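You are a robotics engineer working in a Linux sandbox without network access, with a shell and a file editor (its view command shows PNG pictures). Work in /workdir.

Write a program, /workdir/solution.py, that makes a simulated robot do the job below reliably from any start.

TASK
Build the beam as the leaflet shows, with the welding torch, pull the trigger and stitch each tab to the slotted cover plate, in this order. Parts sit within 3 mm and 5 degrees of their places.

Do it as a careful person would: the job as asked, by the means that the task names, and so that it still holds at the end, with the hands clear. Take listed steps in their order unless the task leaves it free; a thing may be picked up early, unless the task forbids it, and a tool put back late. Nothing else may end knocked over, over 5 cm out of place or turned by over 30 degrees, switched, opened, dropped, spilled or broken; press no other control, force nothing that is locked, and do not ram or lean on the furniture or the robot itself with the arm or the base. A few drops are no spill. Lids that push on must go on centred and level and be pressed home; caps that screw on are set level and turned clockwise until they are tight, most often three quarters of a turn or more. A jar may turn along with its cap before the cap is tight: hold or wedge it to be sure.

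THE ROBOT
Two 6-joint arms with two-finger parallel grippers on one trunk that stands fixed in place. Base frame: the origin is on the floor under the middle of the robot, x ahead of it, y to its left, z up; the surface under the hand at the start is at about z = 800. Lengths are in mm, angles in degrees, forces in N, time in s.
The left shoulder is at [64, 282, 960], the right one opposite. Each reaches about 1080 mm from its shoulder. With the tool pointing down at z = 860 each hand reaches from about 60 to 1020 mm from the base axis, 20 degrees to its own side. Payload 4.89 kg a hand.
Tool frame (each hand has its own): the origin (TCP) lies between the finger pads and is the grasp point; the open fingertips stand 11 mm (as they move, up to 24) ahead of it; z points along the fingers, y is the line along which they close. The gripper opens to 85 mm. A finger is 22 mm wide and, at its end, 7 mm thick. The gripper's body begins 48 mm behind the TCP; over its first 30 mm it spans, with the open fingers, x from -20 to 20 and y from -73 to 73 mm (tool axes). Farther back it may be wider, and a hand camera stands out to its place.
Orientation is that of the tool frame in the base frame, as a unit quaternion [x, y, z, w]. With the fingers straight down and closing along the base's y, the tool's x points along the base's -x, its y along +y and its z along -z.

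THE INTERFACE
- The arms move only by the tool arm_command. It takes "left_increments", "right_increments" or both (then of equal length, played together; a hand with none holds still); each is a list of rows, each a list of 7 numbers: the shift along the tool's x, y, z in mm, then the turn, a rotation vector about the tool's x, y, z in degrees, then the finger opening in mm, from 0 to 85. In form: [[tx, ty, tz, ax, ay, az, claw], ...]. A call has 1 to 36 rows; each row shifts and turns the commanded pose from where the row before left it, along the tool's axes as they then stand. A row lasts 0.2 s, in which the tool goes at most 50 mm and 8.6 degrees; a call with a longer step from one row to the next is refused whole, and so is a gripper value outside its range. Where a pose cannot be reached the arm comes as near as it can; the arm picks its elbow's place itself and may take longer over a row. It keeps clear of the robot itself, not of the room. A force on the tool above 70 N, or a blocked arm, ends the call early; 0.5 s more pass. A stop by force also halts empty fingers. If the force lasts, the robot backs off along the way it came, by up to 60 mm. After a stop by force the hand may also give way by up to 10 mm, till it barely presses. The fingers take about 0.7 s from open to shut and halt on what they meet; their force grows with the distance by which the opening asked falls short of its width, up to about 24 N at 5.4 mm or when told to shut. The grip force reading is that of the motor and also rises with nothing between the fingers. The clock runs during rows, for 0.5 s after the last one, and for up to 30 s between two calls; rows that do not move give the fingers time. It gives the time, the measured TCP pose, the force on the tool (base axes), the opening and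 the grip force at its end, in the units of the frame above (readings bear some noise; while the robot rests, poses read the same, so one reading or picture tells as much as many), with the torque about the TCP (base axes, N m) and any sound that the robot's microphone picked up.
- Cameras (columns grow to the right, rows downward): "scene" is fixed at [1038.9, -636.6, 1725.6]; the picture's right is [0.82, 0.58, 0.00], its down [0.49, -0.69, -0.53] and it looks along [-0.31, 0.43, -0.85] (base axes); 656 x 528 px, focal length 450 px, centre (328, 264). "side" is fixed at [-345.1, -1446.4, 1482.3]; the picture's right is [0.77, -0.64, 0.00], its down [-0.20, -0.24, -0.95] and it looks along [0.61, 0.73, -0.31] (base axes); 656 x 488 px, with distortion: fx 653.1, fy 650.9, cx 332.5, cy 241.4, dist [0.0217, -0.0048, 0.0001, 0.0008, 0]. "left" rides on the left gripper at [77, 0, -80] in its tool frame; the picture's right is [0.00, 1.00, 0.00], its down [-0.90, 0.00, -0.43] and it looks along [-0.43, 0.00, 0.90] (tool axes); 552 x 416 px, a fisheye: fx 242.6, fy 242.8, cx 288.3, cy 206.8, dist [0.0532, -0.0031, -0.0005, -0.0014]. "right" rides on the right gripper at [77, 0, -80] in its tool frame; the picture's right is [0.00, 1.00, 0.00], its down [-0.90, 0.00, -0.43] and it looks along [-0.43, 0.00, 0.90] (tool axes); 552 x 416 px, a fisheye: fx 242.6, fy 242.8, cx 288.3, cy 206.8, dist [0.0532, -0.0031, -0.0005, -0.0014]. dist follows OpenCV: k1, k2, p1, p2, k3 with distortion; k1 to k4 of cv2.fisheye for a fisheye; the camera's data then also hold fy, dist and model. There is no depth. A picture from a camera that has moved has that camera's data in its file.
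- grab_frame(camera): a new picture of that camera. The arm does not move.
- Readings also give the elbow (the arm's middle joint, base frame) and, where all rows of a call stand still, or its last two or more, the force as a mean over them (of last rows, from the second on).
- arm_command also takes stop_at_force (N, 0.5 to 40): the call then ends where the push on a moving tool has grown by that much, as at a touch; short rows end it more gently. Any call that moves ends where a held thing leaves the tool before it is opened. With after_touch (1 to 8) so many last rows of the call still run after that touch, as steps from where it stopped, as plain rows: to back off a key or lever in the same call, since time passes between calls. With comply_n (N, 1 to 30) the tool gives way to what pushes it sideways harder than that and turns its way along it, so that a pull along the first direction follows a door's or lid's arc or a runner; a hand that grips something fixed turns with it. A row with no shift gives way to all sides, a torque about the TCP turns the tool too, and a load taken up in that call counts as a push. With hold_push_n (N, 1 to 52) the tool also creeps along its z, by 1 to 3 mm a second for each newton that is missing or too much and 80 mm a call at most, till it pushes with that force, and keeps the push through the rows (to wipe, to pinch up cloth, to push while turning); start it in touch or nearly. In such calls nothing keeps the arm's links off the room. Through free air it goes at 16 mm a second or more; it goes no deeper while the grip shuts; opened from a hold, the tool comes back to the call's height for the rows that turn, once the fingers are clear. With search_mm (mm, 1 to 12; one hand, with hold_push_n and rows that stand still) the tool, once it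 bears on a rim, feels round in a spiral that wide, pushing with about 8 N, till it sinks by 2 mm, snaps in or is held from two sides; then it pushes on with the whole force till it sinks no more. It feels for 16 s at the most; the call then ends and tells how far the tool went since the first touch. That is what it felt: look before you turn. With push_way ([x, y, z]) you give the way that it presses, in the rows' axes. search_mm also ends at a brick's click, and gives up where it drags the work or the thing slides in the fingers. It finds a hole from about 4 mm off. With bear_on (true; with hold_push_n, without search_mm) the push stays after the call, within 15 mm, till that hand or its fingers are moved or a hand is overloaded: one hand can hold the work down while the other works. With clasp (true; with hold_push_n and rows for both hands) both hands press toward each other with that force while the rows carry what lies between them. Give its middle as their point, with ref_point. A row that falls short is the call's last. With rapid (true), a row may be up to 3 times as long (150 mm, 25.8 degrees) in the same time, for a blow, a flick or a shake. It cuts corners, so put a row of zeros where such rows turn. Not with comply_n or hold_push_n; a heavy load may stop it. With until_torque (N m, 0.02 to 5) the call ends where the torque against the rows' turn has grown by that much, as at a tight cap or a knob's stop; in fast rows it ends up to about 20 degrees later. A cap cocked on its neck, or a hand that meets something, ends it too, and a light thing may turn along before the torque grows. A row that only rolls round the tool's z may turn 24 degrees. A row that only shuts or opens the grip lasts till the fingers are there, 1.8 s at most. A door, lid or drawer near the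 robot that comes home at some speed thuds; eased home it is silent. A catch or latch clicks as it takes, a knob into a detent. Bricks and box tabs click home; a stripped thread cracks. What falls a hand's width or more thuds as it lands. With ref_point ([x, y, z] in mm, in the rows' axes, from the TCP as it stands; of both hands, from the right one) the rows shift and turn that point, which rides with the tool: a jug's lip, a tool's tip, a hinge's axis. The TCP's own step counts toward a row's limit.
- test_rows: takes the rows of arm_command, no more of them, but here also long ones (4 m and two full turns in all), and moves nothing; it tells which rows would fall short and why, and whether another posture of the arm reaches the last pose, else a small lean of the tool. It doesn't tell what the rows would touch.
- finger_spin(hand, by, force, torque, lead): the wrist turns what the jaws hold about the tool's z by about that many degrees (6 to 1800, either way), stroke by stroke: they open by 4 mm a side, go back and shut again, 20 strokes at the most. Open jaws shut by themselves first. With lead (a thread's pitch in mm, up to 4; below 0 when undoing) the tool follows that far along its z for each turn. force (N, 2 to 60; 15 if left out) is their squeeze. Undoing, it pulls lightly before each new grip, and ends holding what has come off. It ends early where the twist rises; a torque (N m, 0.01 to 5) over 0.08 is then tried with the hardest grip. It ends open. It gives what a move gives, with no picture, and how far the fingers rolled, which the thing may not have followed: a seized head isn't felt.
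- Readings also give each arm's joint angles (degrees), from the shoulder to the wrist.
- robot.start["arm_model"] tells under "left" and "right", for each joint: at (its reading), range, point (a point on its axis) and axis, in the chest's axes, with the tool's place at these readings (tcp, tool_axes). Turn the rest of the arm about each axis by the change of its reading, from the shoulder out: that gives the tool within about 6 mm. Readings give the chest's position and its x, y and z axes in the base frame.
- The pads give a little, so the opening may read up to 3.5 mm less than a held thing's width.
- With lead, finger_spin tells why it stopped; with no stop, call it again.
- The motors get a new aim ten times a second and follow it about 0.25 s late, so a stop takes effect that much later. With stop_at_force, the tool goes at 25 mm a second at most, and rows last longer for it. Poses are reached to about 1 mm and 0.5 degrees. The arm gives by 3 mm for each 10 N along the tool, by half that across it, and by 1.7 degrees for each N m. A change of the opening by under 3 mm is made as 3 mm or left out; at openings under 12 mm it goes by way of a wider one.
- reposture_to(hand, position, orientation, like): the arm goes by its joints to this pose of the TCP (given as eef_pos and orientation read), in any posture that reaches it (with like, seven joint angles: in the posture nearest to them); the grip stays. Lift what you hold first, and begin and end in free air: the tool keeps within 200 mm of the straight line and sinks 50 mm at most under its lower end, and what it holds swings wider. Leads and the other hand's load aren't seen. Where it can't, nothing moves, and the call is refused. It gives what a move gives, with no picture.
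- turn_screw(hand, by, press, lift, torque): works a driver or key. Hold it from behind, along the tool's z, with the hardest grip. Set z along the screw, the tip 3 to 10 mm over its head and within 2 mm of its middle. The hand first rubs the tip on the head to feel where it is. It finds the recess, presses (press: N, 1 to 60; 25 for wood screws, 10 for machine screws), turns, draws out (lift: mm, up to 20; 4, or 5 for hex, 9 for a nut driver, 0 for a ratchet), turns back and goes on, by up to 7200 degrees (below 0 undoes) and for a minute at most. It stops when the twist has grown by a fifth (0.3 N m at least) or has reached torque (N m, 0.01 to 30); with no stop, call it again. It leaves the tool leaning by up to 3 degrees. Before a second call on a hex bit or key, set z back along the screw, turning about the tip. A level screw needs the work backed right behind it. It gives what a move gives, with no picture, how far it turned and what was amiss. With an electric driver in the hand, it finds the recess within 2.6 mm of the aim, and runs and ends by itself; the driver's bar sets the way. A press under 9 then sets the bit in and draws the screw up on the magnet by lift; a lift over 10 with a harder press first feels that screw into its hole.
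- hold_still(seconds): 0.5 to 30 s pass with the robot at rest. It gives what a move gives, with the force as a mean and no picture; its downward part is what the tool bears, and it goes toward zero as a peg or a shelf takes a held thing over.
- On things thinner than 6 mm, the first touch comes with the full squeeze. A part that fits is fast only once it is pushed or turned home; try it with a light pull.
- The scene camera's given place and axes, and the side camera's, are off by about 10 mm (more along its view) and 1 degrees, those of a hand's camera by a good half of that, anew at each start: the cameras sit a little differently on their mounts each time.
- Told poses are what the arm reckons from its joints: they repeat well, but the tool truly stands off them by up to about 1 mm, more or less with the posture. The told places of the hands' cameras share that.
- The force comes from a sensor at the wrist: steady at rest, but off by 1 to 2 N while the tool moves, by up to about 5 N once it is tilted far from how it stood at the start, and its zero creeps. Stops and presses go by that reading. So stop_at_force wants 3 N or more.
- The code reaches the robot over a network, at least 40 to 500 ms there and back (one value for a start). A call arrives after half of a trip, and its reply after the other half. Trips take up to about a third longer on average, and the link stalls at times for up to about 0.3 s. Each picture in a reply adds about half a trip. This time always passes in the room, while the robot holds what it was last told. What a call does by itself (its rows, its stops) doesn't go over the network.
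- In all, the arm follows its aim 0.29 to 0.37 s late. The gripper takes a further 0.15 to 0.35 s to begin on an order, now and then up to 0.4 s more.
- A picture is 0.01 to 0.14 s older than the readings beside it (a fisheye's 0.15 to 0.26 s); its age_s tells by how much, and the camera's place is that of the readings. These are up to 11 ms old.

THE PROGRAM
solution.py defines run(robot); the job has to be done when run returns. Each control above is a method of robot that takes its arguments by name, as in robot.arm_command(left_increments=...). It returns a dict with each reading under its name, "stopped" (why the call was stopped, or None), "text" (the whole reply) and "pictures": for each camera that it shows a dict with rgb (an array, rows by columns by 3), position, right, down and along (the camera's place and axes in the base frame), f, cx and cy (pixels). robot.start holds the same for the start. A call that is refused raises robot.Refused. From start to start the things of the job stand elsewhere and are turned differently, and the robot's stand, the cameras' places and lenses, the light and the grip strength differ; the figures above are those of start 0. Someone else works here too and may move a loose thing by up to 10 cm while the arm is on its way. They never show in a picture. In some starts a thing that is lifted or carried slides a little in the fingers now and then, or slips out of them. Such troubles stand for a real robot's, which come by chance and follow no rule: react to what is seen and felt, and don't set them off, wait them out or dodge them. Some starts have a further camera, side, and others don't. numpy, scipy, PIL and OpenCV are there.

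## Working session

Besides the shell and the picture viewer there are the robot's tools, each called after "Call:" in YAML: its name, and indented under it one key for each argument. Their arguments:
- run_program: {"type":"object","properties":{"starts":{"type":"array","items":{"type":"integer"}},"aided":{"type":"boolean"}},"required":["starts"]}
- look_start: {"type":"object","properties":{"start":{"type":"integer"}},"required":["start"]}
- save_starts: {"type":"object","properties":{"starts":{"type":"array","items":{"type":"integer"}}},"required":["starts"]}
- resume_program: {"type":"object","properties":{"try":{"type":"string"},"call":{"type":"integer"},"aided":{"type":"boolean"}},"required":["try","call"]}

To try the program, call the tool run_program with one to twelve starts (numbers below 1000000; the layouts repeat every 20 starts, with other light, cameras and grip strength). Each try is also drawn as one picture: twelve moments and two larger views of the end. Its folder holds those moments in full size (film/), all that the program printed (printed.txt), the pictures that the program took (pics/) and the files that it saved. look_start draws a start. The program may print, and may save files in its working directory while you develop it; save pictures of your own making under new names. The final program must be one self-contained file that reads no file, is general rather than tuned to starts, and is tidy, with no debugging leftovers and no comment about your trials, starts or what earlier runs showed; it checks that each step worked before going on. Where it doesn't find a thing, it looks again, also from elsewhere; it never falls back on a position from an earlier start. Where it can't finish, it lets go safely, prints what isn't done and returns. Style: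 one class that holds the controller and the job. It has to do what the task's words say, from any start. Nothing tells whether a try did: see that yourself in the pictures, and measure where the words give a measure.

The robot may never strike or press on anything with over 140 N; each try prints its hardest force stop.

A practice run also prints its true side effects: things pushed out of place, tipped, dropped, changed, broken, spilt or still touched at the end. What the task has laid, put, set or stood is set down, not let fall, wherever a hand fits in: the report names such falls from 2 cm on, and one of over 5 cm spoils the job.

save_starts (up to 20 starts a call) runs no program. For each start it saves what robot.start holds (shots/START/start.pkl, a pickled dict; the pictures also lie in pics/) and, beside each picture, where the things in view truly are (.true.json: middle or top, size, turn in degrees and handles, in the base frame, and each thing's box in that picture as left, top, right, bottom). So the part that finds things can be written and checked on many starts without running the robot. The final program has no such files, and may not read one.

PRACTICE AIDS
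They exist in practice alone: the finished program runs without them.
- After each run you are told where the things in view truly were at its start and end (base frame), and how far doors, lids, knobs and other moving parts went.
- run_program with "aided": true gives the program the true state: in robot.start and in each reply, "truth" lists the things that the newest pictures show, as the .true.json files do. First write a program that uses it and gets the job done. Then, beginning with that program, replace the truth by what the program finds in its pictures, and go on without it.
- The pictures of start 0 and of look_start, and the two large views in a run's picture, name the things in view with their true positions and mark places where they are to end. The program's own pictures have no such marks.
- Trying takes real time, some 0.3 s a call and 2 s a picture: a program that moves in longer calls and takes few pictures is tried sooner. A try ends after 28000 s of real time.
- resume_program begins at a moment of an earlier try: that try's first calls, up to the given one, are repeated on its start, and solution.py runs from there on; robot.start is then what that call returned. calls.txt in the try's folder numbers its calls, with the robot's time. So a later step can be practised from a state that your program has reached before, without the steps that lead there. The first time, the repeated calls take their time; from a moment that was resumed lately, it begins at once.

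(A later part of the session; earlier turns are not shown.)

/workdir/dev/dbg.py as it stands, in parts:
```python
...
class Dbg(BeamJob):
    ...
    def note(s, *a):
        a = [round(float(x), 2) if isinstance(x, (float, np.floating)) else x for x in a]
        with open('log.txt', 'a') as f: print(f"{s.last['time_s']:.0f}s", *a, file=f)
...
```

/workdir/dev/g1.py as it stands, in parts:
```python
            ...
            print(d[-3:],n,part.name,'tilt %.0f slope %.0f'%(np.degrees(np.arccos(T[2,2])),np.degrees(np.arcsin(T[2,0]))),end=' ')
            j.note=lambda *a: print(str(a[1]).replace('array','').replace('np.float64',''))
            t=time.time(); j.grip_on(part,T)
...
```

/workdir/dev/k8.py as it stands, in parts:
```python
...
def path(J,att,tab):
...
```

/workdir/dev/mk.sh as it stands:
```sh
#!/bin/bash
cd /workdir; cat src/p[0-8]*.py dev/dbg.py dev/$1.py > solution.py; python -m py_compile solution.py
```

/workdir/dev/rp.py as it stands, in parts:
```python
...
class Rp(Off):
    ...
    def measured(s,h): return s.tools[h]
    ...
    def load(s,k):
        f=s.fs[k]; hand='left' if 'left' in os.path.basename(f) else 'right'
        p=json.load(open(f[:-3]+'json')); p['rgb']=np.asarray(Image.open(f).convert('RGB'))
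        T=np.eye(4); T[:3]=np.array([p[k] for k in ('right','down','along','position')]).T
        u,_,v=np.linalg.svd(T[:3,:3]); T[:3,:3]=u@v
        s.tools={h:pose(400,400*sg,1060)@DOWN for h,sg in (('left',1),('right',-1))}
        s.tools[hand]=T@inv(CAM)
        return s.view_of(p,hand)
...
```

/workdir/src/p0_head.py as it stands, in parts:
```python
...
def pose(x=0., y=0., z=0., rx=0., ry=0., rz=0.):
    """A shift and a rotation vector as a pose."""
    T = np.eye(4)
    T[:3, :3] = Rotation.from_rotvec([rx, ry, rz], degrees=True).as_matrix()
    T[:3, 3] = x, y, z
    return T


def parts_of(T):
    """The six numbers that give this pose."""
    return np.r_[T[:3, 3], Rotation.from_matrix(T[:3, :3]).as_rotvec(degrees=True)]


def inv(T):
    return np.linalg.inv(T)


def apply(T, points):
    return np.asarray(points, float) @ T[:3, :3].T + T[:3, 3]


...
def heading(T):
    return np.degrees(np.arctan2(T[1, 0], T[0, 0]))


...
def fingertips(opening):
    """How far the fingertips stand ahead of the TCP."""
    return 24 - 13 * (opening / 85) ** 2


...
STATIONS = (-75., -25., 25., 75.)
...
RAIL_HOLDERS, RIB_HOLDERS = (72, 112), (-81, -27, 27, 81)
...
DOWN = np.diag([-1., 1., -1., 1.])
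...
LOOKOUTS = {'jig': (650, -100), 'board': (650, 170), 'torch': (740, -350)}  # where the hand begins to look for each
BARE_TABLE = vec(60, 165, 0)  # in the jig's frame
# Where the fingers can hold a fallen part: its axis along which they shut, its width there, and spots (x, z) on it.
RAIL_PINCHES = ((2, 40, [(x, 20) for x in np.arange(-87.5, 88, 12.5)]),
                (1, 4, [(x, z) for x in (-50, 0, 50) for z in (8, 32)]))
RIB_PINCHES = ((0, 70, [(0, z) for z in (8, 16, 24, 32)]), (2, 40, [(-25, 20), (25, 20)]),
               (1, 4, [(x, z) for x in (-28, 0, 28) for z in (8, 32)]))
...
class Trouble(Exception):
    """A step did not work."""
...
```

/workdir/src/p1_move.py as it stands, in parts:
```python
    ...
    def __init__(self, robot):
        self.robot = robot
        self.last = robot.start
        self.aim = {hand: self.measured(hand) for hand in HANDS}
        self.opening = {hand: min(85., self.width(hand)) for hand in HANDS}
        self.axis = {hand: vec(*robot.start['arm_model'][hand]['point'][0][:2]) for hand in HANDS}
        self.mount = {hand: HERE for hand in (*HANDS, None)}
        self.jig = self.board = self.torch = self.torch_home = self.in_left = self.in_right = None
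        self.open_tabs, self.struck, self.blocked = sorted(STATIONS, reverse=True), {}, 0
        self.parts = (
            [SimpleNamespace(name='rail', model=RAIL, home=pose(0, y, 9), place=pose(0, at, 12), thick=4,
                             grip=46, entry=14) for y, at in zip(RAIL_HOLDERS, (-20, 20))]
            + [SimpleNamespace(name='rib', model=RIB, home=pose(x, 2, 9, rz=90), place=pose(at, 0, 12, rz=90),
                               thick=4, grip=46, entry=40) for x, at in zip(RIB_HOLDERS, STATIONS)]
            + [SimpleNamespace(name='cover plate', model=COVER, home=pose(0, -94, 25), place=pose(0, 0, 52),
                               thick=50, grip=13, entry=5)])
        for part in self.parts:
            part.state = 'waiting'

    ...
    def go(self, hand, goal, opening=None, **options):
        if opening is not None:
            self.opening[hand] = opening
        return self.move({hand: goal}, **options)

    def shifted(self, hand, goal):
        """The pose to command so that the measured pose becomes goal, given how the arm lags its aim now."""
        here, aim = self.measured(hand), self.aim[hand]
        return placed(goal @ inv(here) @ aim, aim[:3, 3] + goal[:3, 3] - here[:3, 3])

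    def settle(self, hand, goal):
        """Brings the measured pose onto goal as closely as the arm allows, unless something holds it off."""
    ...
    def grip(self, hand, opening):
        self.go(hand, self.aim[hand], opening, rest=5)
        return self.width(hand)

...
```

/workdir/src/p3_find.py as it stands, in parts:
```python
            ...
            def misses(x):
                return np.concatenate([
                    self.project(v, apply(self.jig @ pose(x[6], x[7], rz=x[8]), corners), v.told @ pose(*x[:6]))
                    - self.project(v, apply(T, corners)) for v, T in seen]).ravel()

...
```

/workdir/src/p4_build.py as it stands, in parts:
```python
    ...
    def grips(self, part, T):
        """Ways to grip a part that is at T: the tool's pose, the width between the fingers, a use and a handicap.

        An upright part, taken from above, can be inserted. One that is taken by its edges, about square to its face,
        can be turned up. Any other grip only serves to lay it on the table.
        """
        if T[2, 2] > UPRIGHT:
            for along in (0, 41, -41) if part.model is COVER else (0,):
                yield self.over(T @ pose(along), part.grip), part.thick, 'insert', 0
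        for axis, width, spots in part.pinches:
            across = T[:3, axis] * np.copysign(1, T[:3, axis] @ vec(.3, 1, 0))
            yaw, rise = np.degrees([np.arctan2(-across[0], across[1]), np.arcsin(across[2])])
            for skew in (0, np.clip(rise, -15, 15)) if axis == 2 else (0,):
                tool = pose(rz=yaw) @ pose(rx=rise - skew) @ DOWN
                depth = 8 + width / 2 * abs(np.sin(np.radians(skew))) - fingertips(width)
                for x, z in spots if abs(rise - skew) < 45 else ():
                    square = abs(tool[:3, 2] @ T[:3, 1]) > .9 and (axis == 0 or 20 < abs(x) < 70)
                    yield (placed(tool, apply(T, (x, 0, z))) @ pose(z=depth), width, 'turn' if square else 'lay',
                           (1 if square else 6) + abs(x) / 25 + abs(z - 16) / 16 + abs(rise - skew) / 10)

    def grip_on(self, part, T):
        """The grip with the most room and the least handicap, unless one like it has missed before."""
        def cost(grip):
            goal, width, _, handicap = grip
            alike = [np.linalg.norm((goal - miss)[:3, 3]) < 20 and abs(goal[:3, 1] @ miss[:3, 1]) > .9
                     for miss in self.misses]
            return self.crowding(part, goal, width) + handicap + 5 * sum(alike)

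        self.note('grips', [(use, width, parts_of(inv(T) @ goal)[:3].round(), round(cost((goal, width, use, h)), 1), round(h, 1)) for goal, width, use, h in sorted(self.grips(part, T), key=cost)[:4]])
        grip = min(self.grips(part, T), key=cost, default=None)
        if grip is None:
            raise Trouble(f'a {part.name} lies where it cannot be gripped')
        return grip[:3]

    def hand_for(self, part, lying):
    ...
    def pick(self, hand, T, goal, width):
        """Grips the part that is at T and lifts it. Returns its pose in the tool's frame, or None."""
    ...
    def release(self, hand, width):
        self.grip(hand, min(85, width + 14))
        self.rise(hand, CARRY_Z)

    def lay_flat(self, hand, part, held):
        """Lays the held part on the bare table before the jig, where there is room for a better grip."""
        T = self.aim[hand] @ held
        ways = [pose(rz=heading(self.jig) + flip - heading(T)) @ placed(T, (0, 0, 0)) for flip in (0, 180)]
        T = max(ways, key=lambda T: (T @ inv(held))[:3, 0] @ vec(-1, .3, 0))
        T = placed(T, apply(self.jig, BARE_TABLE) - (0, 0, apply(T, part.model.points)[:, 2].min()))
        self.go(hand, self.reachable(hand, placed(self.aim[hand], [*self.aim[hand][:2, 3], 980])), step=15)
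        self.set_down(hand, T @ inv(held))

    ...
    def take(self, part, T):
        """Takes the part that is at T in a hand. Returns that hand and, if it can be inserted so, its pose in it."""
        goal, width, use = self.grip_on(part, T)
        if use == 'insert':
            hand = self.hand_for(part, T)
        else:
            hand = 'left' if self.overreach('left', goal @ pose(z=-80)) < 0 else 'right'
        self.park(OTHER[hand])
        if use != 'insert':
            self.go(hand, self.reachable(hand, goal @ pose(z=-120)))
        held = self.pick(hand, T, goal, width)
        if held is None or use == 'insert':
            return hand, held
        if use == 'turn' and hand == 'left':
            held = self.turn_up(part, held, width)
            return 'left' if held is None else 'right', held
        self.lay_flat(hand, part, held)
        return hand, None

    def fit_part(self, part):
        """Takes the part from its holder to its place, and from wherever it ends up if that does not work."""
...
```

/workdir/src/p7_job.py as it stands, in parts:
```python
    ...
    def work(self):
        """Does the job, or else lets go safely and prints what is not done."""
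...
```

View /workdir/pics/a.png

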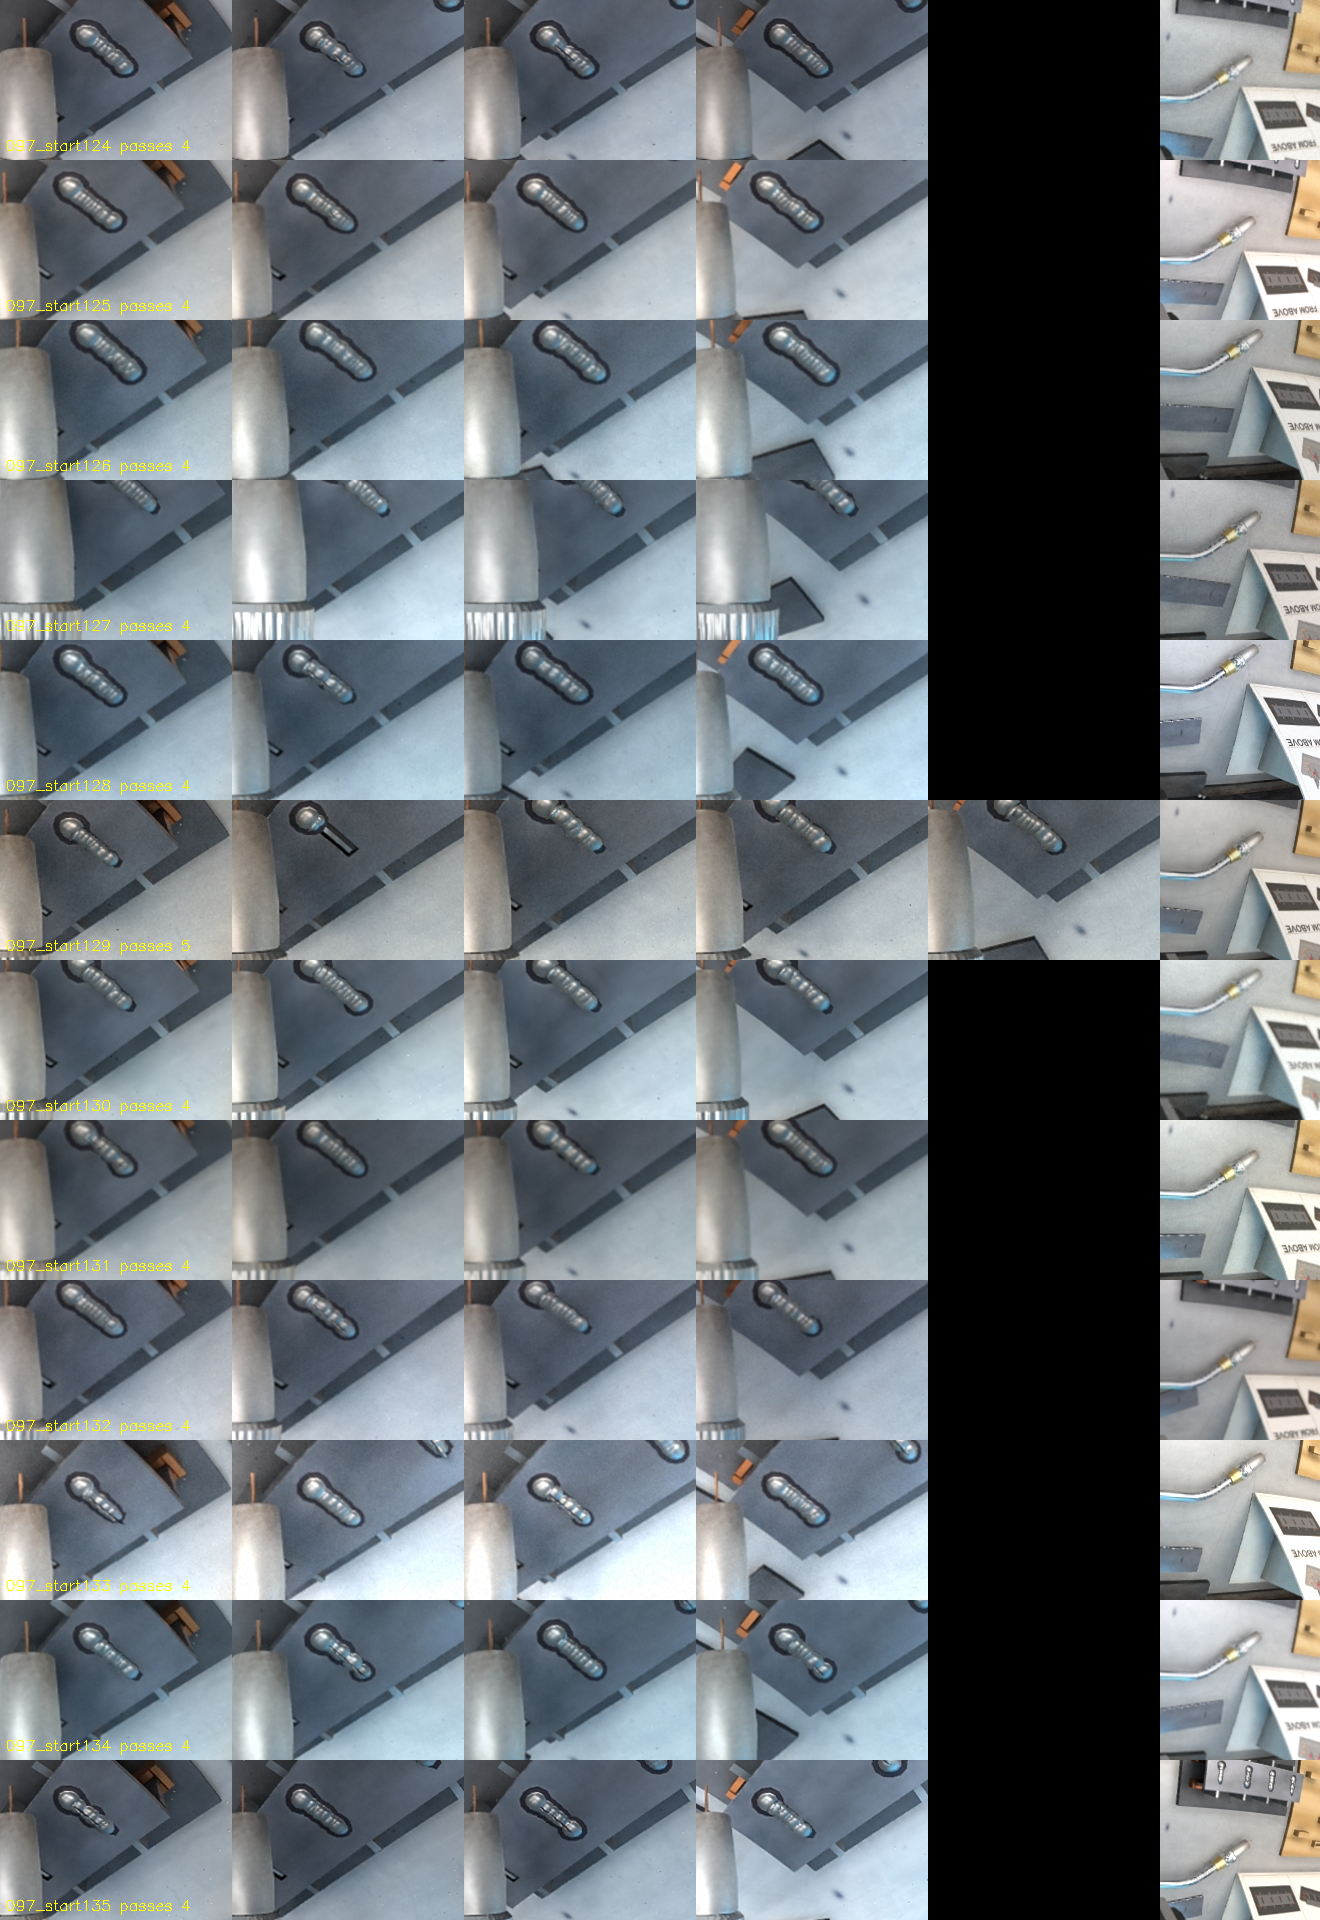

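```bash
cd /workdir && python - <<'E'
p='src/p1_move.py'; s=open(p).read()
s=s.replace("self.open_tabs, self.struck, self.blocked = sorted(STATIONS, reverse=True), {}, 0","self.open_tabs, self.struck, self.misses = sorted(STATIONS, reverse=True), {}, []")
s=s.replace("""                             grip=46, entry=14) for y, at in zip(RAIL_HOLDERS, (-20, 20))]""","""                             grip=46, entry=14, pinches=RAIL_PINCHES) for y, at in zip(RAIL_HOLDERS, (-20, 20))]""")
s=s.replace("""thick=4, grip=46, entry=40) for x, at in zip(RIB_HOLDERS, STATIONS)]""","""thick=4, grip=46, entry=40, pinches=RIB_PINCHES)
               for x, at in zip(RIB_HOLDERS, STATIONS)]""")
s=s.replace("""thick=50, grip=13, entry=5)])""","""thick=50, grip=13, entry=5, pinches=())])""")
open(p,'w').write(s)
E
grep -n "blocked\|WRIST_ROLL" src/*.py; python dev/g1.py
```

```text
100 26 rail tilt 91 slope -0 [('turn', 40, ([-25., -13.,  20.]), (2.2), (2.2)), ('turn', 40, ([ 25., -13.,  20.]), (2.2), (2.2)), ('turn', 40, ([-25., -13.,  20.]), (2.3), (2.3)), ('turn', 40, ([ 25., -13.,  20.]), (2.3), (2.3))]
100 39 rib tilt 95 slope -12 [('turn', 70, ([ 0.,  7., 15.]), (2.2), (2.2)), ('turn', 40, ([-27.,  11.,  19.]), (2.2), (2.2)), ('turn', 70, ([0., 7., 7.]), (2.7), (2.7)), ('turn', 70, ([ 0.,  7., 23.]), (2.7), (2.7))]
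100 73 rib tilt 0 slope -0 [('insert', 4, ([ 0.,  0., 46.]), np.int64(0), 0), ('lay', 70, ([ 0., -0., 23.]), (6.0), (6.0)), ('lay', 70, ([ 0., -0., 15.]), (6.5), (6.5)), ('lay', 70, ([ 0., -0., 31.]), (6.5), (6.5))]
100 81 rib tilt 29 slope -0 [('lay', 70, ([ 0.,  3., 30.]), (6.5), (6.5)), ('lay', 70, ([ 0.,  3., 38.]), (7.0), (7.0)), ('lay', 4, ([28.,  0., 24.]), (10.5), (10.5)), ('lay', 4, ([28., -0., 48.]), (11.0), (11.0))]
101 57 rib tilt 89 slope 0 [('turn', 70, ([-0., -7., 16.]), (1.0), (1.0)), ('turn', 70, ([ 0., -7.,  8.]), (1.5), (1.5)), ('turn', 70, ([-0., -7., 24.]), (1.5), (1.5)), ('turn', 70, ([ 0., -7., 32.]), (2.0), (2.0))]
102 26 rail tilt 72 slope 1 [('turn', 40, ([-37.,  13.,  20.]), (4.6), (4.6)), ('turn', 40, ([25., 13., 20.]), (5.1), (4.1)), ('turn', 40, ([-25.,  13.,  20.]), (6.1), (4.1)), ('lay', 40, ([13., 13., 20.]), (9.6), (8.6))]
103 22 rail tilt 29 slope -0 [('insert', 4, ([ 0., -0., 46.]), np.int64(0), 0), ('lay', 4, ([-0., -0., 24.]), (9.4), (9.4)), ('lay', 4, ([-0.,  0., 48.]), (9.9), (9.9)), ('lay', 4, ([-50.,  -0.,  24.]), (11.4), (11.4))]
103 33 rail tilt 60 slope 0 [('turn', 40, ([63.,  8., 22.]), (101.2), (5.2)), ('lay', 40, ([75.,  8., 22.]), (106.7), (10.7)), ('lay', 40, ([88.,  8., 22.]), (107.2), (11.2)), ('turn', 40, ([25.,  8., 22.]), (107.7), (3.7))]
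104 22 rail tilt 90 slope 0 [('turn', 40, ([-25.,  13.,  20.]), (2.2), (2.2)), ('turn', 40, ([25., 13., 20.]), (2.2), (2.2)), ('turn', 40, ([-25.,  13.,  20.]), (2.3), (2.3)), ('turn', 40, ([25., 13., 20.]), (2.3), (2.3))]
104 35 rail tilt 97 slope -5 [('turn', 40, ([-26., -13.,  20.]), (2.9), (2.9)), ('turn', 40, ([ 24., -13.,  20.]), (2.9), (2.9)), ('turn', 40, ([-39., -13.,  20.]), (3.4), (3.4)), ('turn', 40, ([ 36., -13.,  20.]), (3.4), (3.4))]
104 56 rib tilt 43 slope 0 [('lay', 70, ([ 0., -5., 21.]), (6.0), (6.0)), ('lay', 70, ([ 0., -5., 29.]), (6.5), (6.5)), ('lay', 70, ([ 0., -5., 13.]), (11.5), (6.5)), ('lay', 70, ([ 0., -5., 37.]), (27.0), (7.0))]
105 26 rail tilt 84 slope 0 [('lay', 40, ([-87.,  11.,  21.]), (9.8), (9.8)), ('lay', 40, ([-87.,  13.,  20.]), (10.4), (10.4)), ('lay', 40, ([-75.,  11.,  21.]), (33.2), (9.2)), ('turn', 40, ([38., 11., 21.]), (42.8), (2.8))]
106 34 rib tilt 0 slope -0 [('insert', 4, ([ 0.,  0., 46.]), np.int64(0), 0), ('lay', 70, ([ 0.,  0., 23.]), (6.0), (6.0)), ('lay', 70, ([ 0.,  0., 15.]), (6.5), (6.5)), ('lay', 70, ([ 0.,  0., 31.]), (6.5), (6.5))]
106 45 rib tilt 95 slope -8 [('turn', 70, ([ 0.,  7., 15.]), (1.8), (1.8)), ('turn', 40, ([23., 11., 19.]), (2.2), (2.2)), ('turn', 70, ([0., 7., 7.]), (2.3), (2.3)), ('turn', 70, ([ 0.,  7., 23.]), (2.3), (2.3))]
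106 62 cover plate tilt 0 slope -0 [('insert', 50, ([-0.,  0., 13.]), np.int64(0), 0), ('insert', 50, ([41.,  0., 13.]), np.int64(0), 0), ('insert', 50, ([-41.,   0.,  13.]), np.int64(0), 0)]
107 26 rail tilt 99 slope 6 [('turn', 40, ([ 26., -10.,  18.]), (2.2), (2.2)), ('turn', 40, ([-36., -10.,  18.]), (2.8), (2.8)), ('turn', 40, ([ 39., -10.,  18.]), (2.8), (2.8)), ('turn', 40, ([-24., -13.,  20.]), (3.2), (3.2))]
107 39 rib tilt 0 slope -0 [('insert', 4, ([-0.,  0., 46.]), np.int64(0), 0), ('lay', 70, ([-0., -0., 23.]), (6.0), (6.0)), ('lay', 4, ([-0.,  0., 24.]), (6.5), (6.5)), ('lay', 70, ([-0., -0., 15.]), (6.5), (6.5))]
107 51 rib tilt 90 slope -0 [('turn', 70, ([ 0., -7., 16.]), (1.0), (1.0)), ('turn', 70, ([-0., -7.,  8.]), (1.5), (1.5)), ('turn', 70, ([-0., -7., 24.]), (1.5), (1.5)), ('turn', 70, ([-0., -7., 32.]), (2.0), (2.0))]
0.3172152042388916
```

View /workdir/pics/a.png

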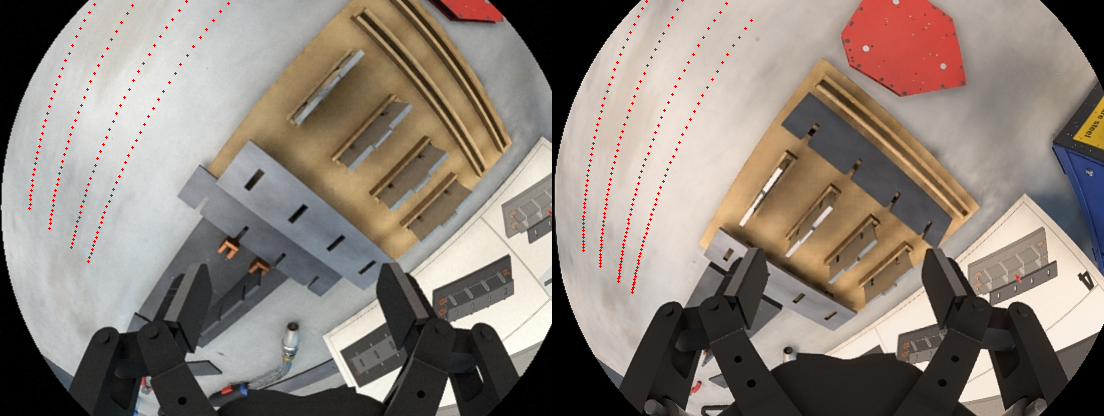

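```bash
cd /workdir && cat > dev/rd.py <<'E'
import glob, re, json
def run(robot):
    j = Dbg(robot)
    cases = json.load(open('/workdir/dev/cases.json'))
    c = min(cases.values(), key=lambda c: abs(c['t'] - robot.start['time_s']))
    d = pickle.load(open(c['v'], 'rb'))
    j.mount, j.jig, j.board = d['mount'], d['jig'], d['board']
    for p, st in zip(j.parts, d['states']): p.state = st
    part = [p for p in j.parts if p.state == 'loose'][0]
    j.release(d['hand'], part.thick)
    j.hand_for = lambda p, T, once=[1], old=j.hand_for: (once.pop() and d['hand']) if once else old(p, T)
    j.locate = lambda hand, part: None
    j.build = lambda: j.fit_part(part)
    j.weld = lambda: None
    j.work()
E
cat > dev/cases.py <<'E'
# python dev/cases.py run:time ...
import sys,glob,re,json,os
f='/workdir/dev/cases.json'; C=json.load(open(f)) if os.path.exists(f) else {}
for spec in sys.argv[1:]:
    r,t=spec.split(':'); d=glob.glob(f'/workdir/runs/{r}*')[0]
    L=open(d+'/log.txt').read().split('\n'); i=[k for k,l in enumerate(L) if l.startswith(t+'s DROP')][0]
    n=next(int(m.group(1)) for l in L[i:] for m in [re.match(r'\d+s pic (\d+)',l)] if m)
    calls=[l.split() for l in open(d+'/calls.txt') if l.strip()]
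    k=[k for k,c in enumerate(calls) if c[-1]=='arm_command' and abs(float(c[1])-float(t))<=.55][-1]+2
    C[spec]=dict(v=f'{d}/v{n:03d}.pkl',t=float(calls[k][1])); print(spec,'call',calls[k][0],calls[k-3:k+2])
json.dump(C,open(f,'w'))
E
python dev/cases.py 096_start100:814 096_start101:737 096_start102:130 096_start103:216 096_start104:633 096_start105:127; sed -i 's/BARE_TABLE = vec(60, 165, 0)/BARE_TABLE = vec(60, 175, 0)/' src/p0_head.py; dev/mk.sh rd
```

```text
096_start100:814 call 348 [['345', '812.7', 's', 'arm_command'], ['346', '814.3', 's', 'arm_command'], ['347', '817.0', 's', 'arm_command'], ['348', '819.0', 's', 'arm_command'], ['349', '821.3', 's', 'arm_command']]
096_start101:737 call 285 [['282', '734.8', 's', 'arm_command'], ['283', '736.7', 's', 'arm_command'], ['284', '739.0', 's', 'arm_command'], ['285', '741.3', 's', 'arm_command'], ['286', '743.7', 's', 'arm_command']]
096_start102:130 call 75 [['72', '128.9', 's', 'arm_command'], ['73', '130.5', 's', 'arm_command'], ['74', '132.3', 's', 'arm_command'], ['75', '134.3', 's', 'arm_command'], ['76', '136.7', 's', 'arm_command']]
096_start103:216 call 96 [['93', '214.8', 's', 'arm_command'], ['94', '216.5', 's', 'arm_command'], ['95', '218.1', 's', 'arm_command'], ['96', '220.2', 's', 'arm_command'], ['97', '222.6', 's', 'arm_command']]
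096_start104:633 call 290 [['287', '631.2', 's', 'arm_command'], ['288', '633.1', 's', 'arm_command'], ['289', '636.0', 's', 'arm_command'], ['290', '638.4', 's', 'arm_command'], ['291', '641.0', 's', 'arm_command']]
096_start105:127 call 68 [['65', '125.1', 's', 'arm_command'], ['66', '126.7', 's', 'arm_command'], ['67', '129.0', 's', 'arm_command'], ['68', '131.0', 's', 'arm_command'], ['69', '133.2', 's', 'arm_command']]
```

Call:
resume_program:
  try: "096_start102"
  call: 75

```text
start 102: the program ran to its end; ended at 323 s after 95 calls; force stops 0; side effects: none; picture: runs/098_start102/film.png
truly, at the start (base frame, mm): long notched rail middle [601.0, 245.0, 829.0], turned 1.0 degrees; long notched rail middle [602.0, 205.0, 829.0], turned 1.0 degrees; short cross rib middle [522.0, 134.0, 831.0], turned -89.0 degrees; short cross rib middle [576.0, 135.0, 831.0], turned -89.0 degrees; short cross rib middle [630.0, 135.0, 831.0], turned -89.0 degrees; short cross rib middle [684.0, 136.0, 831.0], turned -89.0 degrees; slotted cover plate middle [604.0, 39.0, 827.0], turned 1.0 degrees; welding torch middle [745.0, -291.0, 814.0], turned -144.0 degrees; beam jig middle [585.0, -135.0, 813.0], turned -90.0 degrees; beam parts board middle [603.0, 133.0, 812.0], turned -89.0 degrees; steel test coupon middle [550.0, -335.0, 803.0], turned -86.0 degrees; welding magnet middle [555.0, 326.0, 808.0], turned 10.0 degrees; trigger mode dial middle [730.0, 445.0, 1068.0], turned to 0.0 degrees (shut 0.0, open 70.0); steel test coupon middle [695.0, -348.0, 803.0], turned -95.0 degrees; gas nozzle middle [720.0, -117.0, 813.0], turned -144.0 degrees; magnetic earth clamp middle [545.0, 465.0, 831.0], turned -90.0 degrees
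truly, at the end (base frame, mm): long notched rail middle [565.0, -135.0, 832.0], turned 90.0 degrees; long notched rail middle [606.0, -135.0, 832.0], turned -90.0 degrees; short cross rib middle [522.0, 134.0, 831.0], turned -89.0 degrees; short cross rib middle [576.0, 135.0, 831.0], turned -89.0 degrees; short cross rib middle [629.0, 136.0, 831.0], turned -89.0 degrees; short cross rib middle [684.0, 136.0, 831.0], turned -89.0 degrees; slotted cover plate middle [604.0, 39.0, 827.0], turned 1.0 degrees; welding torch middle [745.0, -291.0, 814.0], turned -144.0 degrees; magnetic earth clamp middle [545.0, 465.0, 831.0], turned -90.0 degrees; welding magnet middle [555.0, 326.0, 808.0], turned 10.0 degrees; steel test coupon middle [550.0, -335.0, 803.0], turned -86.0 degrees; wire brush middle [545.0, -600.0, 820.0], turned 93.0 degrees; trigger mode dial middle [730.0, 445.0, 1068.0], turned to 0.0 degrees (shut 0.0, open 70.0); current dial middle [730.0, 565.0, 1068.0], turned to 100.0 degrees (shut 0.0, open 200.0); pliers middle [632.0, -562.0, 808.0], turned -82.0 degrees; welder power switch middle [730.0, 580.0, 985.0], turned to 90.0 degrees (shut 0.0, open 90.0)
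truly, parts that move: trigger mode dial turns from 0 (shut) to 70 (open) degrees: 0 at the start, 0 to 0 on the way, 0 at the end; gas test button slides from 0 (shut) to 4 (open) mm: -0 at the start, -0 to -0 on the way, -0 at the end; current dial turns from 0 (shut) to 200 (open) degrees: 100 at the start, 100 to 100 on the way, 100 at the end; torch trigger slides from 0 (shut) to 4 (open) mm: -0 at the start, -0 to -0 on the way, -0 at the end; welder power switch turns from 0 (shut) to 90 (open) degrees: 90 at the start, 90 to 90 on the way, 90 at the end
The beam is built, each tab is stitched and the torch is back in its place.
```

Call:
resume_program:
  try: "096_start105"
  call: 68

```text
start 105: the program ran to its end; ended at 373 s after 93 calls; force stops 0; side effects: none; picture: runs/099_start105/film.png
truly, at the start (base frame, mm): long notched rail middle [715.0, 197.0, 829.0], turned 0.0 degrees; long notched rail middle [715.0, 157.0, 829.0], turned 0.0 degrees; short cross rib middle [634.0, 87.0, 831.0], turned -90.0 degrees; short cross rib middle [688.0, 87.0, 831.0], turned -90.0 degrees; short cross rib middle [742.0, 87.0, 831.0], turned -90.0 degrees; short cross rib middle [796.0, 87.0, 831.0], turned -90.0 degrees; slotted cover plate middle [715.0, -9.0, 827.0], turned 0.0 degrees; welding torch middle [845.0, -341.0, 814.0], turned -144.0 degrees; welding magnet middle [655.0, 276.0, 808.0], turned 10.0 degrees; beam parts board middle [715.0, 85.0, 812.0], turned -90.0 degrees; steel test coupon middle [650.0, -385.0, 803.0], turned -86.0 degrees; beam jig middle [685.0, -185.0, 813.0], turned -90.0 degrees; magnetic earth clamp middle [645.0, 415.0, 831.0], turned -90.0 degrees; steel test coupon middle [773.0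, -418.0, 803.0], turned -118.0 degrees; trigger mode dial middle [830.0, 395.0, 1068.0], turned to 0.0 degrees (shut 0.0, open 70.0); wire brush middle [645.0, -650.0, 820.0], turned 93.0 degrees
truly, at the end (base frame, mm): long notched rail middle [665.0, -185.0, 832.0], turned 90.0 degrees; long notched rail middle [705.0, -185.0, 832.0], turned -90.0 degrees; short cross rib middle [634.0, 87.0, 831.0], turned -90.0 degrees; short cross rib middle [688.0, 87.0, 831.0], turned -90.0 degrees; short cross rib middle [742.0, 87.0, 831.0], turned -90.0 degrees; short cross rib middle [796.0, 87.0, 831.0], turned -90.0 degrees; slotted cover plate middle [716.0, -9.0, 827.0], turned 0.0 degrees; welding torch middle [845.0, -341.0, 814.0], turned -144.0 degrees; magnetic earth clamp middle [645.0, 415.0, 831.0], turned -90.0 degrees; steel test coupon middle [650.0, -385.0, 803.0], turned -86.0 degrees; welding magnet middle [655.0, 276.0, 808.0], turned 10.0 degrees; wire brush middle [645.0, -650.0, 820.0], turned 93.0 degrees; trigger mode dial middle [830.0, 395.0, 1068.0], turned to 0.0 degrees (shut 0.0, open 70.0); beam jig middle [685.0, -185.0, 813.0], turned -90.0 degrees; gas test button middle [832.0, 462.0, 985.0], slid to -0.0 (shut 0.0, open 4.0); current dial middle [830.0, 515.0, 1068.0], turned to 100.0 degrees (shut 0.0, open 200.0)
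truly, parts that move: trigger mode dial turns from 0 (shut) to 70 (open) degrees: 0 at the start, 0 to 0 on the way, 0 at the end; torch trigger slides from 0 (shut) to 4 (open) mm: -0 at the start, -0 to -0 on the way, -0 at the end; gas test button slides from 0 (shut) to 4 (open) mm: -0 at the start, -0 to -0 on the way, -0 at the end; current dial turns from 0 (shut) to 200 (open) degrees: 100 at the start, 100 to 100 on the way, 100 at the end; welder power switch turns from 0 (shut) to 90 (open) degrees: 90 at the start, 90 to 90 on the way, 90 at the end
The beam is built, each tab is stitched and the torch is back in its place.
```

```bash
cd /workdir; for d in $(ls -d runs/* | tail -2); do echo == $d; grep -v " pic " $d/log.txt | sed 's/np.float64//g; s/array//g' | cut -c1-170 | head -40; done
```

```text
== runs/098_start102
147s search [589.2 116.5] 0.91 [ 584.04   95.31  822.73   -3.81 -106.71  143.24]
187s   closer [ 584.03   95.36  822.42   -3.69 -105.13  144.31] 0.91
187s grips [('turn', 40, ([ 37., -13.,  20.]), (4.5), (4.5)), ('turn', 40, ([-25., -13.,  20.]), (5.0), (4.0)), ('turn', 40, ([ 25., -13.,  20.]), (5.0), (4.0)), ('turn',
211s grasp 39.9 [-0.4, -0.7, 10.5]
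227s stage [ 0.38  0.42  1.47  0.15  0.56 -0.01] 0.8
242s grasp 4.0 [0.1, 0.1, 0.3]
253s in hand [0.   0.03 0.   0.   0.   0.1 ] 0.84
253s refresh jig [-0.14 -0.19  0.23] 0.83
255s in hand [-0.   -0.1   0.   -0.    0.    0.07] 0.78
255s refresh jig [0.4  0.2  0.04] 0.83
263s insert (0, 0) 12.1 [ -1.03   0.57 -12.06   0.15   0.12   0.04] [0.6, -3.4, 0.8]
271s insert (0.8, 0) 12.4 [  0.87  -0.14 -12.37  -0.01  -0.04   0.04] [-0.1, -0.3, 0.7]
279s insert (-0.8, 0) 12.0 [ -0.53   0.07 -11.96  -0.01  -0.37  -0.05] [0.1, -0.2, 0.6]
287s insert (0, 1) 12.6 [  0.27  -0.53 -12.57  -0.18  -0.04  -0.13] [-3.0, -0.6, 0.7]
295s insert (0, -1) 12.6 [ -0.03   0.27 -12.57   0.07  -0.12   0.2 ] [-0.2, -0.7, 0.0]
300s insert (1.6, 0) 12.4 [  0.27   0.16 -12.37  -0.09   0.04   0.04] [-0.7, -0.2, 0.9]
309s insert (-1.6, 0) 10.7 [  0.18   0.07 -10.66   0.39   0.2    0.04] [0.0, 0.7, -0.2]
318s SYNC right [-0.37 -0.34 -4.02  0.24  0.09 -0.2 ] [-0.37 -0.44 -4.02  0.24  0.09 -0.2 ]
318s refresh jig [-0.05  0.13 -0.07] 0.84
318s seated [-0.12 -0.06  1.74 -0.18 -0.08  0.04] 0.8
== runs/099_start105
144s search [687.4 -15.4] 0.94 [ 691.83  -40.02  811.88   -1.34 -120.21  132.97]
185s   closer [ 691.79  -39.89  811.84   -1.33 -119.94  133.27] 0.92
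185s grips [('lay', 40, ([ 87., -11.,  21.]), (9.8), (9.8)), ('lay', 40, ([ 87., -13.,  20.]), (10.4), (10.4)), ('lay', 40, ([ 75., -11.,  21.]), (33.2), (9.2)), ('turn',
203s touch [ 0.32  0.21 -3.2   0.23 -0.12 -0.07] [-0.1, -1.0, 1.7]
207s grasp 40.0 [-0.4, 0.9, 3.7]
226s set down [ 0.65  0.05 -0.81  0.02 -0.29  0.08] [0.2, -0.1, -1.3]
242s search [491.  -37.1] 0.9 [ 510.49 -125.2   801.66  -68.45  -67.54   69.84]
283s   closer [ 510.24 -125.17  802.64  -69.96  -69.12   68.78] 0.88
283s grips [('turn', 40, ([-25., -13.,  20.]), (2.2), (2.2)), ('turn', 40, ([ 25., -13.,  20.]), (2.2), (2.2)), ('turn', 40, ([-25., -13.,  20.]), (2.3), (2.3)), ('turn',
305s touch [-0.12  0.5  -3.47  0.08  0.24  0.1 ] [0.2, 0.5, 1.4]
309s grasp 40.0 [0.0, 1.0, 2.6]
327s SYNC right [ 1.21  1.93  1.49 -0.16  0.04  0.25] [ 1.35  1.97  1.59 -0.16  0.04  0.25]
327s stage [-0.69 -0.44 -1.07 -0.67 -0.4  -0.04] 0.95
340s grasp 4.0 [-0.2, 0.5, 0.5]
350s in hand [ 0.   -0.01  0.   -0.   -0.   -0.21] 0.89
350s refresh jig [-0.03 -0.17 -0.04] 0.79
352s in hand [-0.    0.07  0.    0.    0.    0.07] 0.84
352s refresh jig [ 0.03 -0.13  0.05] 0.73
361s insert (0, 0) 0.9 [ 0.35  0.35 -0.93 -0.14  0.01 -0.07] [-0.5, 0.3, 0.6]
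368s SYNC right [-1.47 -0.65 -1.17  0.24 -0.41 -0.07] [-1.37 -0.75 -1.17  0.24 -0.41 -0.07]
368s refresh jig [ 0.14  0.17 -0.02] 0.88
368s seated [ 0.27 -0.29  1.36 -0.03  0.38  0.01] 0.81
```

```bash
cd /workdir && python - <<'E'
p='src/p4_build.py'; s=open(p).read()
s=s.replace('''        can be turned up. Any other grip only serves to lay it on the table.
''','''        can be turned up. Any other grip only serves to lay it on the table, and the last resort is to shove it.
''')
s=s.replace('''                           (1 if square else 6) + abs(x) / 25 + abs(z - 16) / 16 + abs(rise - skew) / 10)
''','''                           (1 if square else 6) + abs(x) / 25 + abs(z - 16) / 16 + abs(rise - skew) / 10)
        T = T if T[0, 0] > 0 else T @ pose(rz=180)
        far_end = apply(T, part.model.points.mean(0) + (part.model.points[:, 0].max(), 0, 0))
        yield pose(*far_end, rz=heading(T)) @ DOWN @ pose(-18, 0, 3 - fingertips(0)), 0, 'shove', 20
''')
s=s.replace('''        grip = min(self.grips(part, T), key=cost, default=None)
        if grip is None:
            raise Trouble(f'a {part.name} lies where it cannot be gripped')
        return grip[:3]
''','''        return min(self.grips(part, T), key=cost)[:3]
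''')
s=s.replace('''    def lay_flat(''','''    def shove(self, hand, goal):
        """Pushes with the shut fingers from goal toward the robot, to bring a part out where it can be gripped."""
        self.go(hand, goal @ pose(z=-40), 0, rest=4)
        self.settle(hand, goal @ pose(z=-40))
        if self.go(hand, self.shifted(hand, goal), step=10, stop_at_force=6):
            self.go(hand, self.measured(hand) @ pose(z=-1.5), rest=1)
        self.go(hand, self.aim[hand] @ pose(55), step=10, stop_at_force=10)
        self.note('shove', parts_of(inv(goal) @ self.measured(hand)), self.last[hand + '_force'])
        self.go(hand, self.aim[hand] @ pose(-8, 0, -40), step=15)
        self.misses.append(goal)

    def lay_flat(''')
s=s.replace('''        held = self.pick(hand, T, goal, width)
        if held is None or use''','''        held = self.shove(hand, goal) if use == 'shove' else self.pick(hand, T, goal, width)
        if held is None or use''')
open(p,'w').write(s)
E
python dev/g1.py | grep "^103\|^105\|^102" | cut -c1-250; dev/mk.sh rd
```

```text
102 26 rail tilt 72 slope 1 [('turn', 40, ([-37.,  13.,  20.]), (4.6), (4.6)), ('turn', 40, ([25., 13., 20.]), (5.1), (4.1)), ('turn', 40, ([-25.,  13.,  20.]), (6.1), (4.1)), ('lay', 40, ([13., 13., 20.]), (9.6), (8.6))]
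103 22 rail tilt 29 slope -0 [('insert', 4, ([ 0., -0., 46.]), np.int64(0), 0), ('lay', 4, ([-0., -0., 24.]), (9.4), (9.4)), ('lay', 4, ([-0.,  0., 48.]), (9.9), (9.9)), ('lay', 4, ([-50.,  -0.,  24.]), (11.4), (11.4))]
103 33 rail tilt 60 slope 0 [('shove', 0, ([118.,  18.,  34.]), np.int64(20), 20), ('turn', 40, ([63.,  8., 22.]), (101.2), (5.2)), ('lay', 40, ([75.,  8., 22.]), (106.7), (10.7)), ('lay', 40, ([88.,  8., 22.]), (107.2), (11.2))]
105 26 rail tilt 84 slope 0 [('lay', 40, ([-87.,  11.,  21.]), (9.8), (9.8)), ('lay', 40, ([-87.,  13.,  20.]), (10.4), (10.4)), ('shove', 0, ([118.,  21.,  26.]), np.int64(20), 20), ('lay', 40, ([-75.,  11.,  21.]), (33.2), (9.2))]
```

Call:
resume_program:
  try: "096_start103"
  call: 96

```text
start 103: the program ran to its end; ended at 1348 s after 302 calls; force stops 4, the hardest at 93 N; side effects: none; picture: runs/100_start103/film.png
truly, at the start (base frame, mm): long notched rail middle [615.0, 247.0, 829.0], turned 0.0 degrees; long notched rail middle [615.0, 207.0, 829.0], turned 0.0 degrees; short cross rib middle [534.0, 137.0, 831.0], turned -90.0 degrees; short cross rib middle [588.0, 137.0, 831.0], turned -90.0 degrees; short cross rib middle [642.0, 137.0, 831.0], turned -90.0 degrees; short cross rib middle [696.0, 137.0, 831.0], turned -90.0 degrees; slotted cover plate middle [615.0, 41.0, 827.0], turned 0.0 degrees; welding torch middle [745.0, -291.0, 814.0], turned -144.0 degrees; steel test coupon middle [550.0, -335.0, 803.0], turned -86.0 degrees; beam jig middle [585.0, -135.0, 813.0], turned -90.0 degrees; beam parts board middle [615.0, 135.0, 812.0], turned -90.0 degrees; trigger mode dial middle [730.0, 445.0, 1068.0], turned to 0.0 degrees (shut 0.0, open 70.0); welding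 magnet middle [555.0, 326.0, 808.0], turned 10.0 degrees; steel test coupon middle [693.0, -368.0, 803.0], turned -99.0 degrees; gas nozzle middle [720.0, -117.0, 813.0], turned -144.0 degrees; torch trigger middle [761.0, -368.0, 815.0], slid to -0.0 (shut 0.0, open 4.0)
truly, at the end (base frame, mm): long notched rail middle [611.0, 215.0, 821.0], turned 0.0 degrees; long notched rail middle [605.0, -135.0, 832.0], turned -90.0 degrees; short cross rib middle [534.0, 137.0, 831.0], turned -90.0 degrees; short cross rib middle [588.0, 137.0, 831.0], turned -90.0 degrees; short cross rib middle [642.0, 137.0, 831.0], turned -90.0 degrees; short cross rib middle [696.0, 136.0, 831.0], turned -90.0 degrees; slotted cover plate middle [615.0, 41.0, 827.0], turned 0.0 degrees; welding torch middle [745.0, -291.0, 814.0], turned -144.0 degrees; magnetic earth clamp middle [545.0, 465.0, 831.0], turned -90.0 degrees; welding magnet middle [555.0, 326.0, 808.0], turned 10.0 degrees; steel test coupon middle [550.0, -335.0, 803.0], turned -86.0 degrees; wire brush middle [545.0, -600.0, 820.0], turned 93.0 degrees; trigger mode dial middle [730.0, 445.0, 1068.0], turned to 0.0 degrees (shut 0.0, open 70.0); gas test button middle [733.0, 512.0, 985.0], slid to -0.0 (shut 0.0, open 4.0); current dial middle [730.0, 565.0, 1068.0], turned to 100.0 degrees (shut 0.0, open 200.0); pliers middle [632.0, -562.0, 808.0], turned -82.0 degrees
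truly, parts that move: trigger mode dial turns from 0 (shut) to 70 (open) degrees: 0 at the start, 0 to 0 on the way, 0 at the end; torch trigger slides from 0 (shut) to 4 (open) mm: -0 at the start, -0 to -0 on the way, -0 at the end; gas test button slides from 0 (shut) to 4 (open) mm: -0 at the start, -0 to -0 on the way, -0 at the end; current dial turns from 0 (shut) to 200 (open) degrees: 100 at the start, 100 to 100 on the way, 100 at the end
Stopped because a rail does not go into its place; still to be fitted: rail, rib, rib, rib, rib, cover plate; tabs still to be stitched: 4.
```

```bash
cd /workdir && cat > dev/lg.sh <<'E'
#!/bin/bash
# last N run logs, briefly
cd /workdir; for d in $(ls -d runs/* | tail -${1:-1}); do echo == $d; grep -v " pic \|in hand\|refresh\|SYNC" $d/log.txt | sed 's/np.float64//g; s/array//g; s/np.int64//g' | cut -c1-150 | head -${2:-40}; done; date
E
chmod +x dev/lg.sh; dev/lg.sh
```

```text
== runs/100_start103
234s search [603.8 169.5] 0.93 [610.45 232.09 811.58  60.53  -0.14  -0.06]
276s   closer [610.45 232.11 811.65  60.45  -0.1   -0.08] 0.93
276s grips [('shove', 0, ([118.,  18.,  34.]), (20), 20), ('turn', 40, ([25.,  8., 22.]), (99.7), (3.7)), ('turn', 40, ([38.,  8., 22.]), (100.2), (4.
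299s MOVE None ['the left forearm leant on something, up to 56 N'] ['fit_part', 'take', 'shove', 'go']
301s MOVE stopped in row 2 (left hand): the arm was blocked (forearm on something outside); the commanded pose is now the measured one ['the left fore
301s shove [ -0.6   -1.55 -21.12  -0.    -1.03  -0.23] [0.0, -0.2, -0.7]
312s search [736.  209.8] 0.65 [660.47 231.99 811.58  60.56  -0.15  -0.04]
355s   closer [660.45 231.98 811.56  60.23  -0.12  -0.08] 0.67
355s search [736.  209.8] 0.5 [834.76 168.64 827.93 -43.06 -16.81  61.9 ]
355s search [736.  209.8] 0.51 [821.37 180.77 849.08 -24.25 -44.47  71.87]
355s search [666.  279.8] 0.93 [610.49 232.06 811.47  -0.17 -90.55 155.48]
400s   closer [610.46 232.06 811.55  -0.17 -90.29 155.6 ] 0.92
400s grips [('shove', 0, ([-118.,  -18.,   34.]), (25), 20), ('turn', 40, ([-25.,  -8.,  22.]), (107.7), (3.7)), ('turn', 40, ([25., -8., 22.]), (107.
422s MOVE None ['the left forearm leant on something, up to 54 N'] ['fit_part', 'take', 'shove', 'go']
423s MOVE stopped in row 2 (left hand): the arm was blocked (forearm on something outside); the commanded pose is now the measured one ['the left fore
423s shove [  0.2   -1.41 -10.14   0.11  -0.92  -0.02] [0.6, -0.7, 0.6]
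425s MOVE None ['the left forearm leant on something, up to 7 N'] ['fit_part', 'take', 'shove', 'go']
435s search [735.9 211.3] 0.66 [660.39 236.3  824.85  85.6   -0.13  -0.14]
477s   closer [660.41 232.01 811.77  60.17  -0.11  -0.09] 0.66
477s search [735.9 211.3] 0.51 [833.27 170.09 829.53 -39.22 -22.67  64.67]
477s search [735.9 211.3] 0.5 [766.48 131.83 826.56 -26.68 -40.72  81.12]
477s search [665.9 281.3] 0.92 [610.41 232.16 811.62  60.32  -0.18  -0.04]
523s   closer [610.51 232.12 811.74  60.09  -0.19  -0.07] 0.92
523s grips [('shove', 0, ([118.,  18.,  34.]), (30), 20), ('turn', 40, ([25.,  8., 22.]), (99.7), (3.7)), ('lay', 40, ([13.,  8., 22.]), (104.2), (8.2
545s MOVE None ['the left forearm leant on something, up to 56 N'] ['fit_part', 'take', 'shove', 'go']
546s MOVE stopped in row 2 (left hand): the arm was blocked (forearm on something outside); the commanded pose is now the measured one ['the left fore
546s shove [ -0.17  -0.89 -10.16   0.23  -0.92  -0.37] [2.4, -0.3, -0.9]
548s MOVE None ['the left forearm leant on something, up to 23 N'] ['fit_part', 'take', 'shove', 'go']
558s search [735.8 211. ] 0.65 [660.31 235.99 824.21  85.19  -0.    -0.23]
600s   closer [660.31 231.86 811.43  60.5   -0.07  -0.11] 0.66
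600s search [735.8 211. ] 0.54 [834.97 168.54 828.01 -43.14 -17.42  62.04]
600s search [735.8 211. ] 0.51 [785.67 268.9  833.77  59.16  32.91  80.48]
600s search [665.8 281. ] 0.92 [610.32 231.95 811.34  60.61  -0.09  -0.11]
646s   closer [610.42 232.07 811.55  60.34  -0.12  -0.11] 0.92
646s grips [('shove', 0, ([118.,  18.,  34.]), (35), 20), ('turn', 40, ([-25.,   8.,  22.]), (107.7), (3.7)), ('turn', 40, ([25.,  8., 22.]), (107.7),
668s MOVE None ['the left forearm leant on something, up to 56 N'] ['fit_part', 'take', 'shove', 'go']
670s MOVE stopped in row 5 (left hand): the force on the tool changed by as much as was asked; the commanded pose now lies on the row's line, as far a
670s shove [36.16 -0.27 -2.37 -0.34  0.    0.2 ] [-1.7, -1.1, 5.6]
683s search [701.6 211.5] 0.67 [757.8  149.39 819.41 -19.7  -27.7   89.18]
726s   closer [764.09 148.68 821.3  -26.89 -35.21  87.43] 0.39
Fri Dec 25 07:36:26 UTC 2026
```

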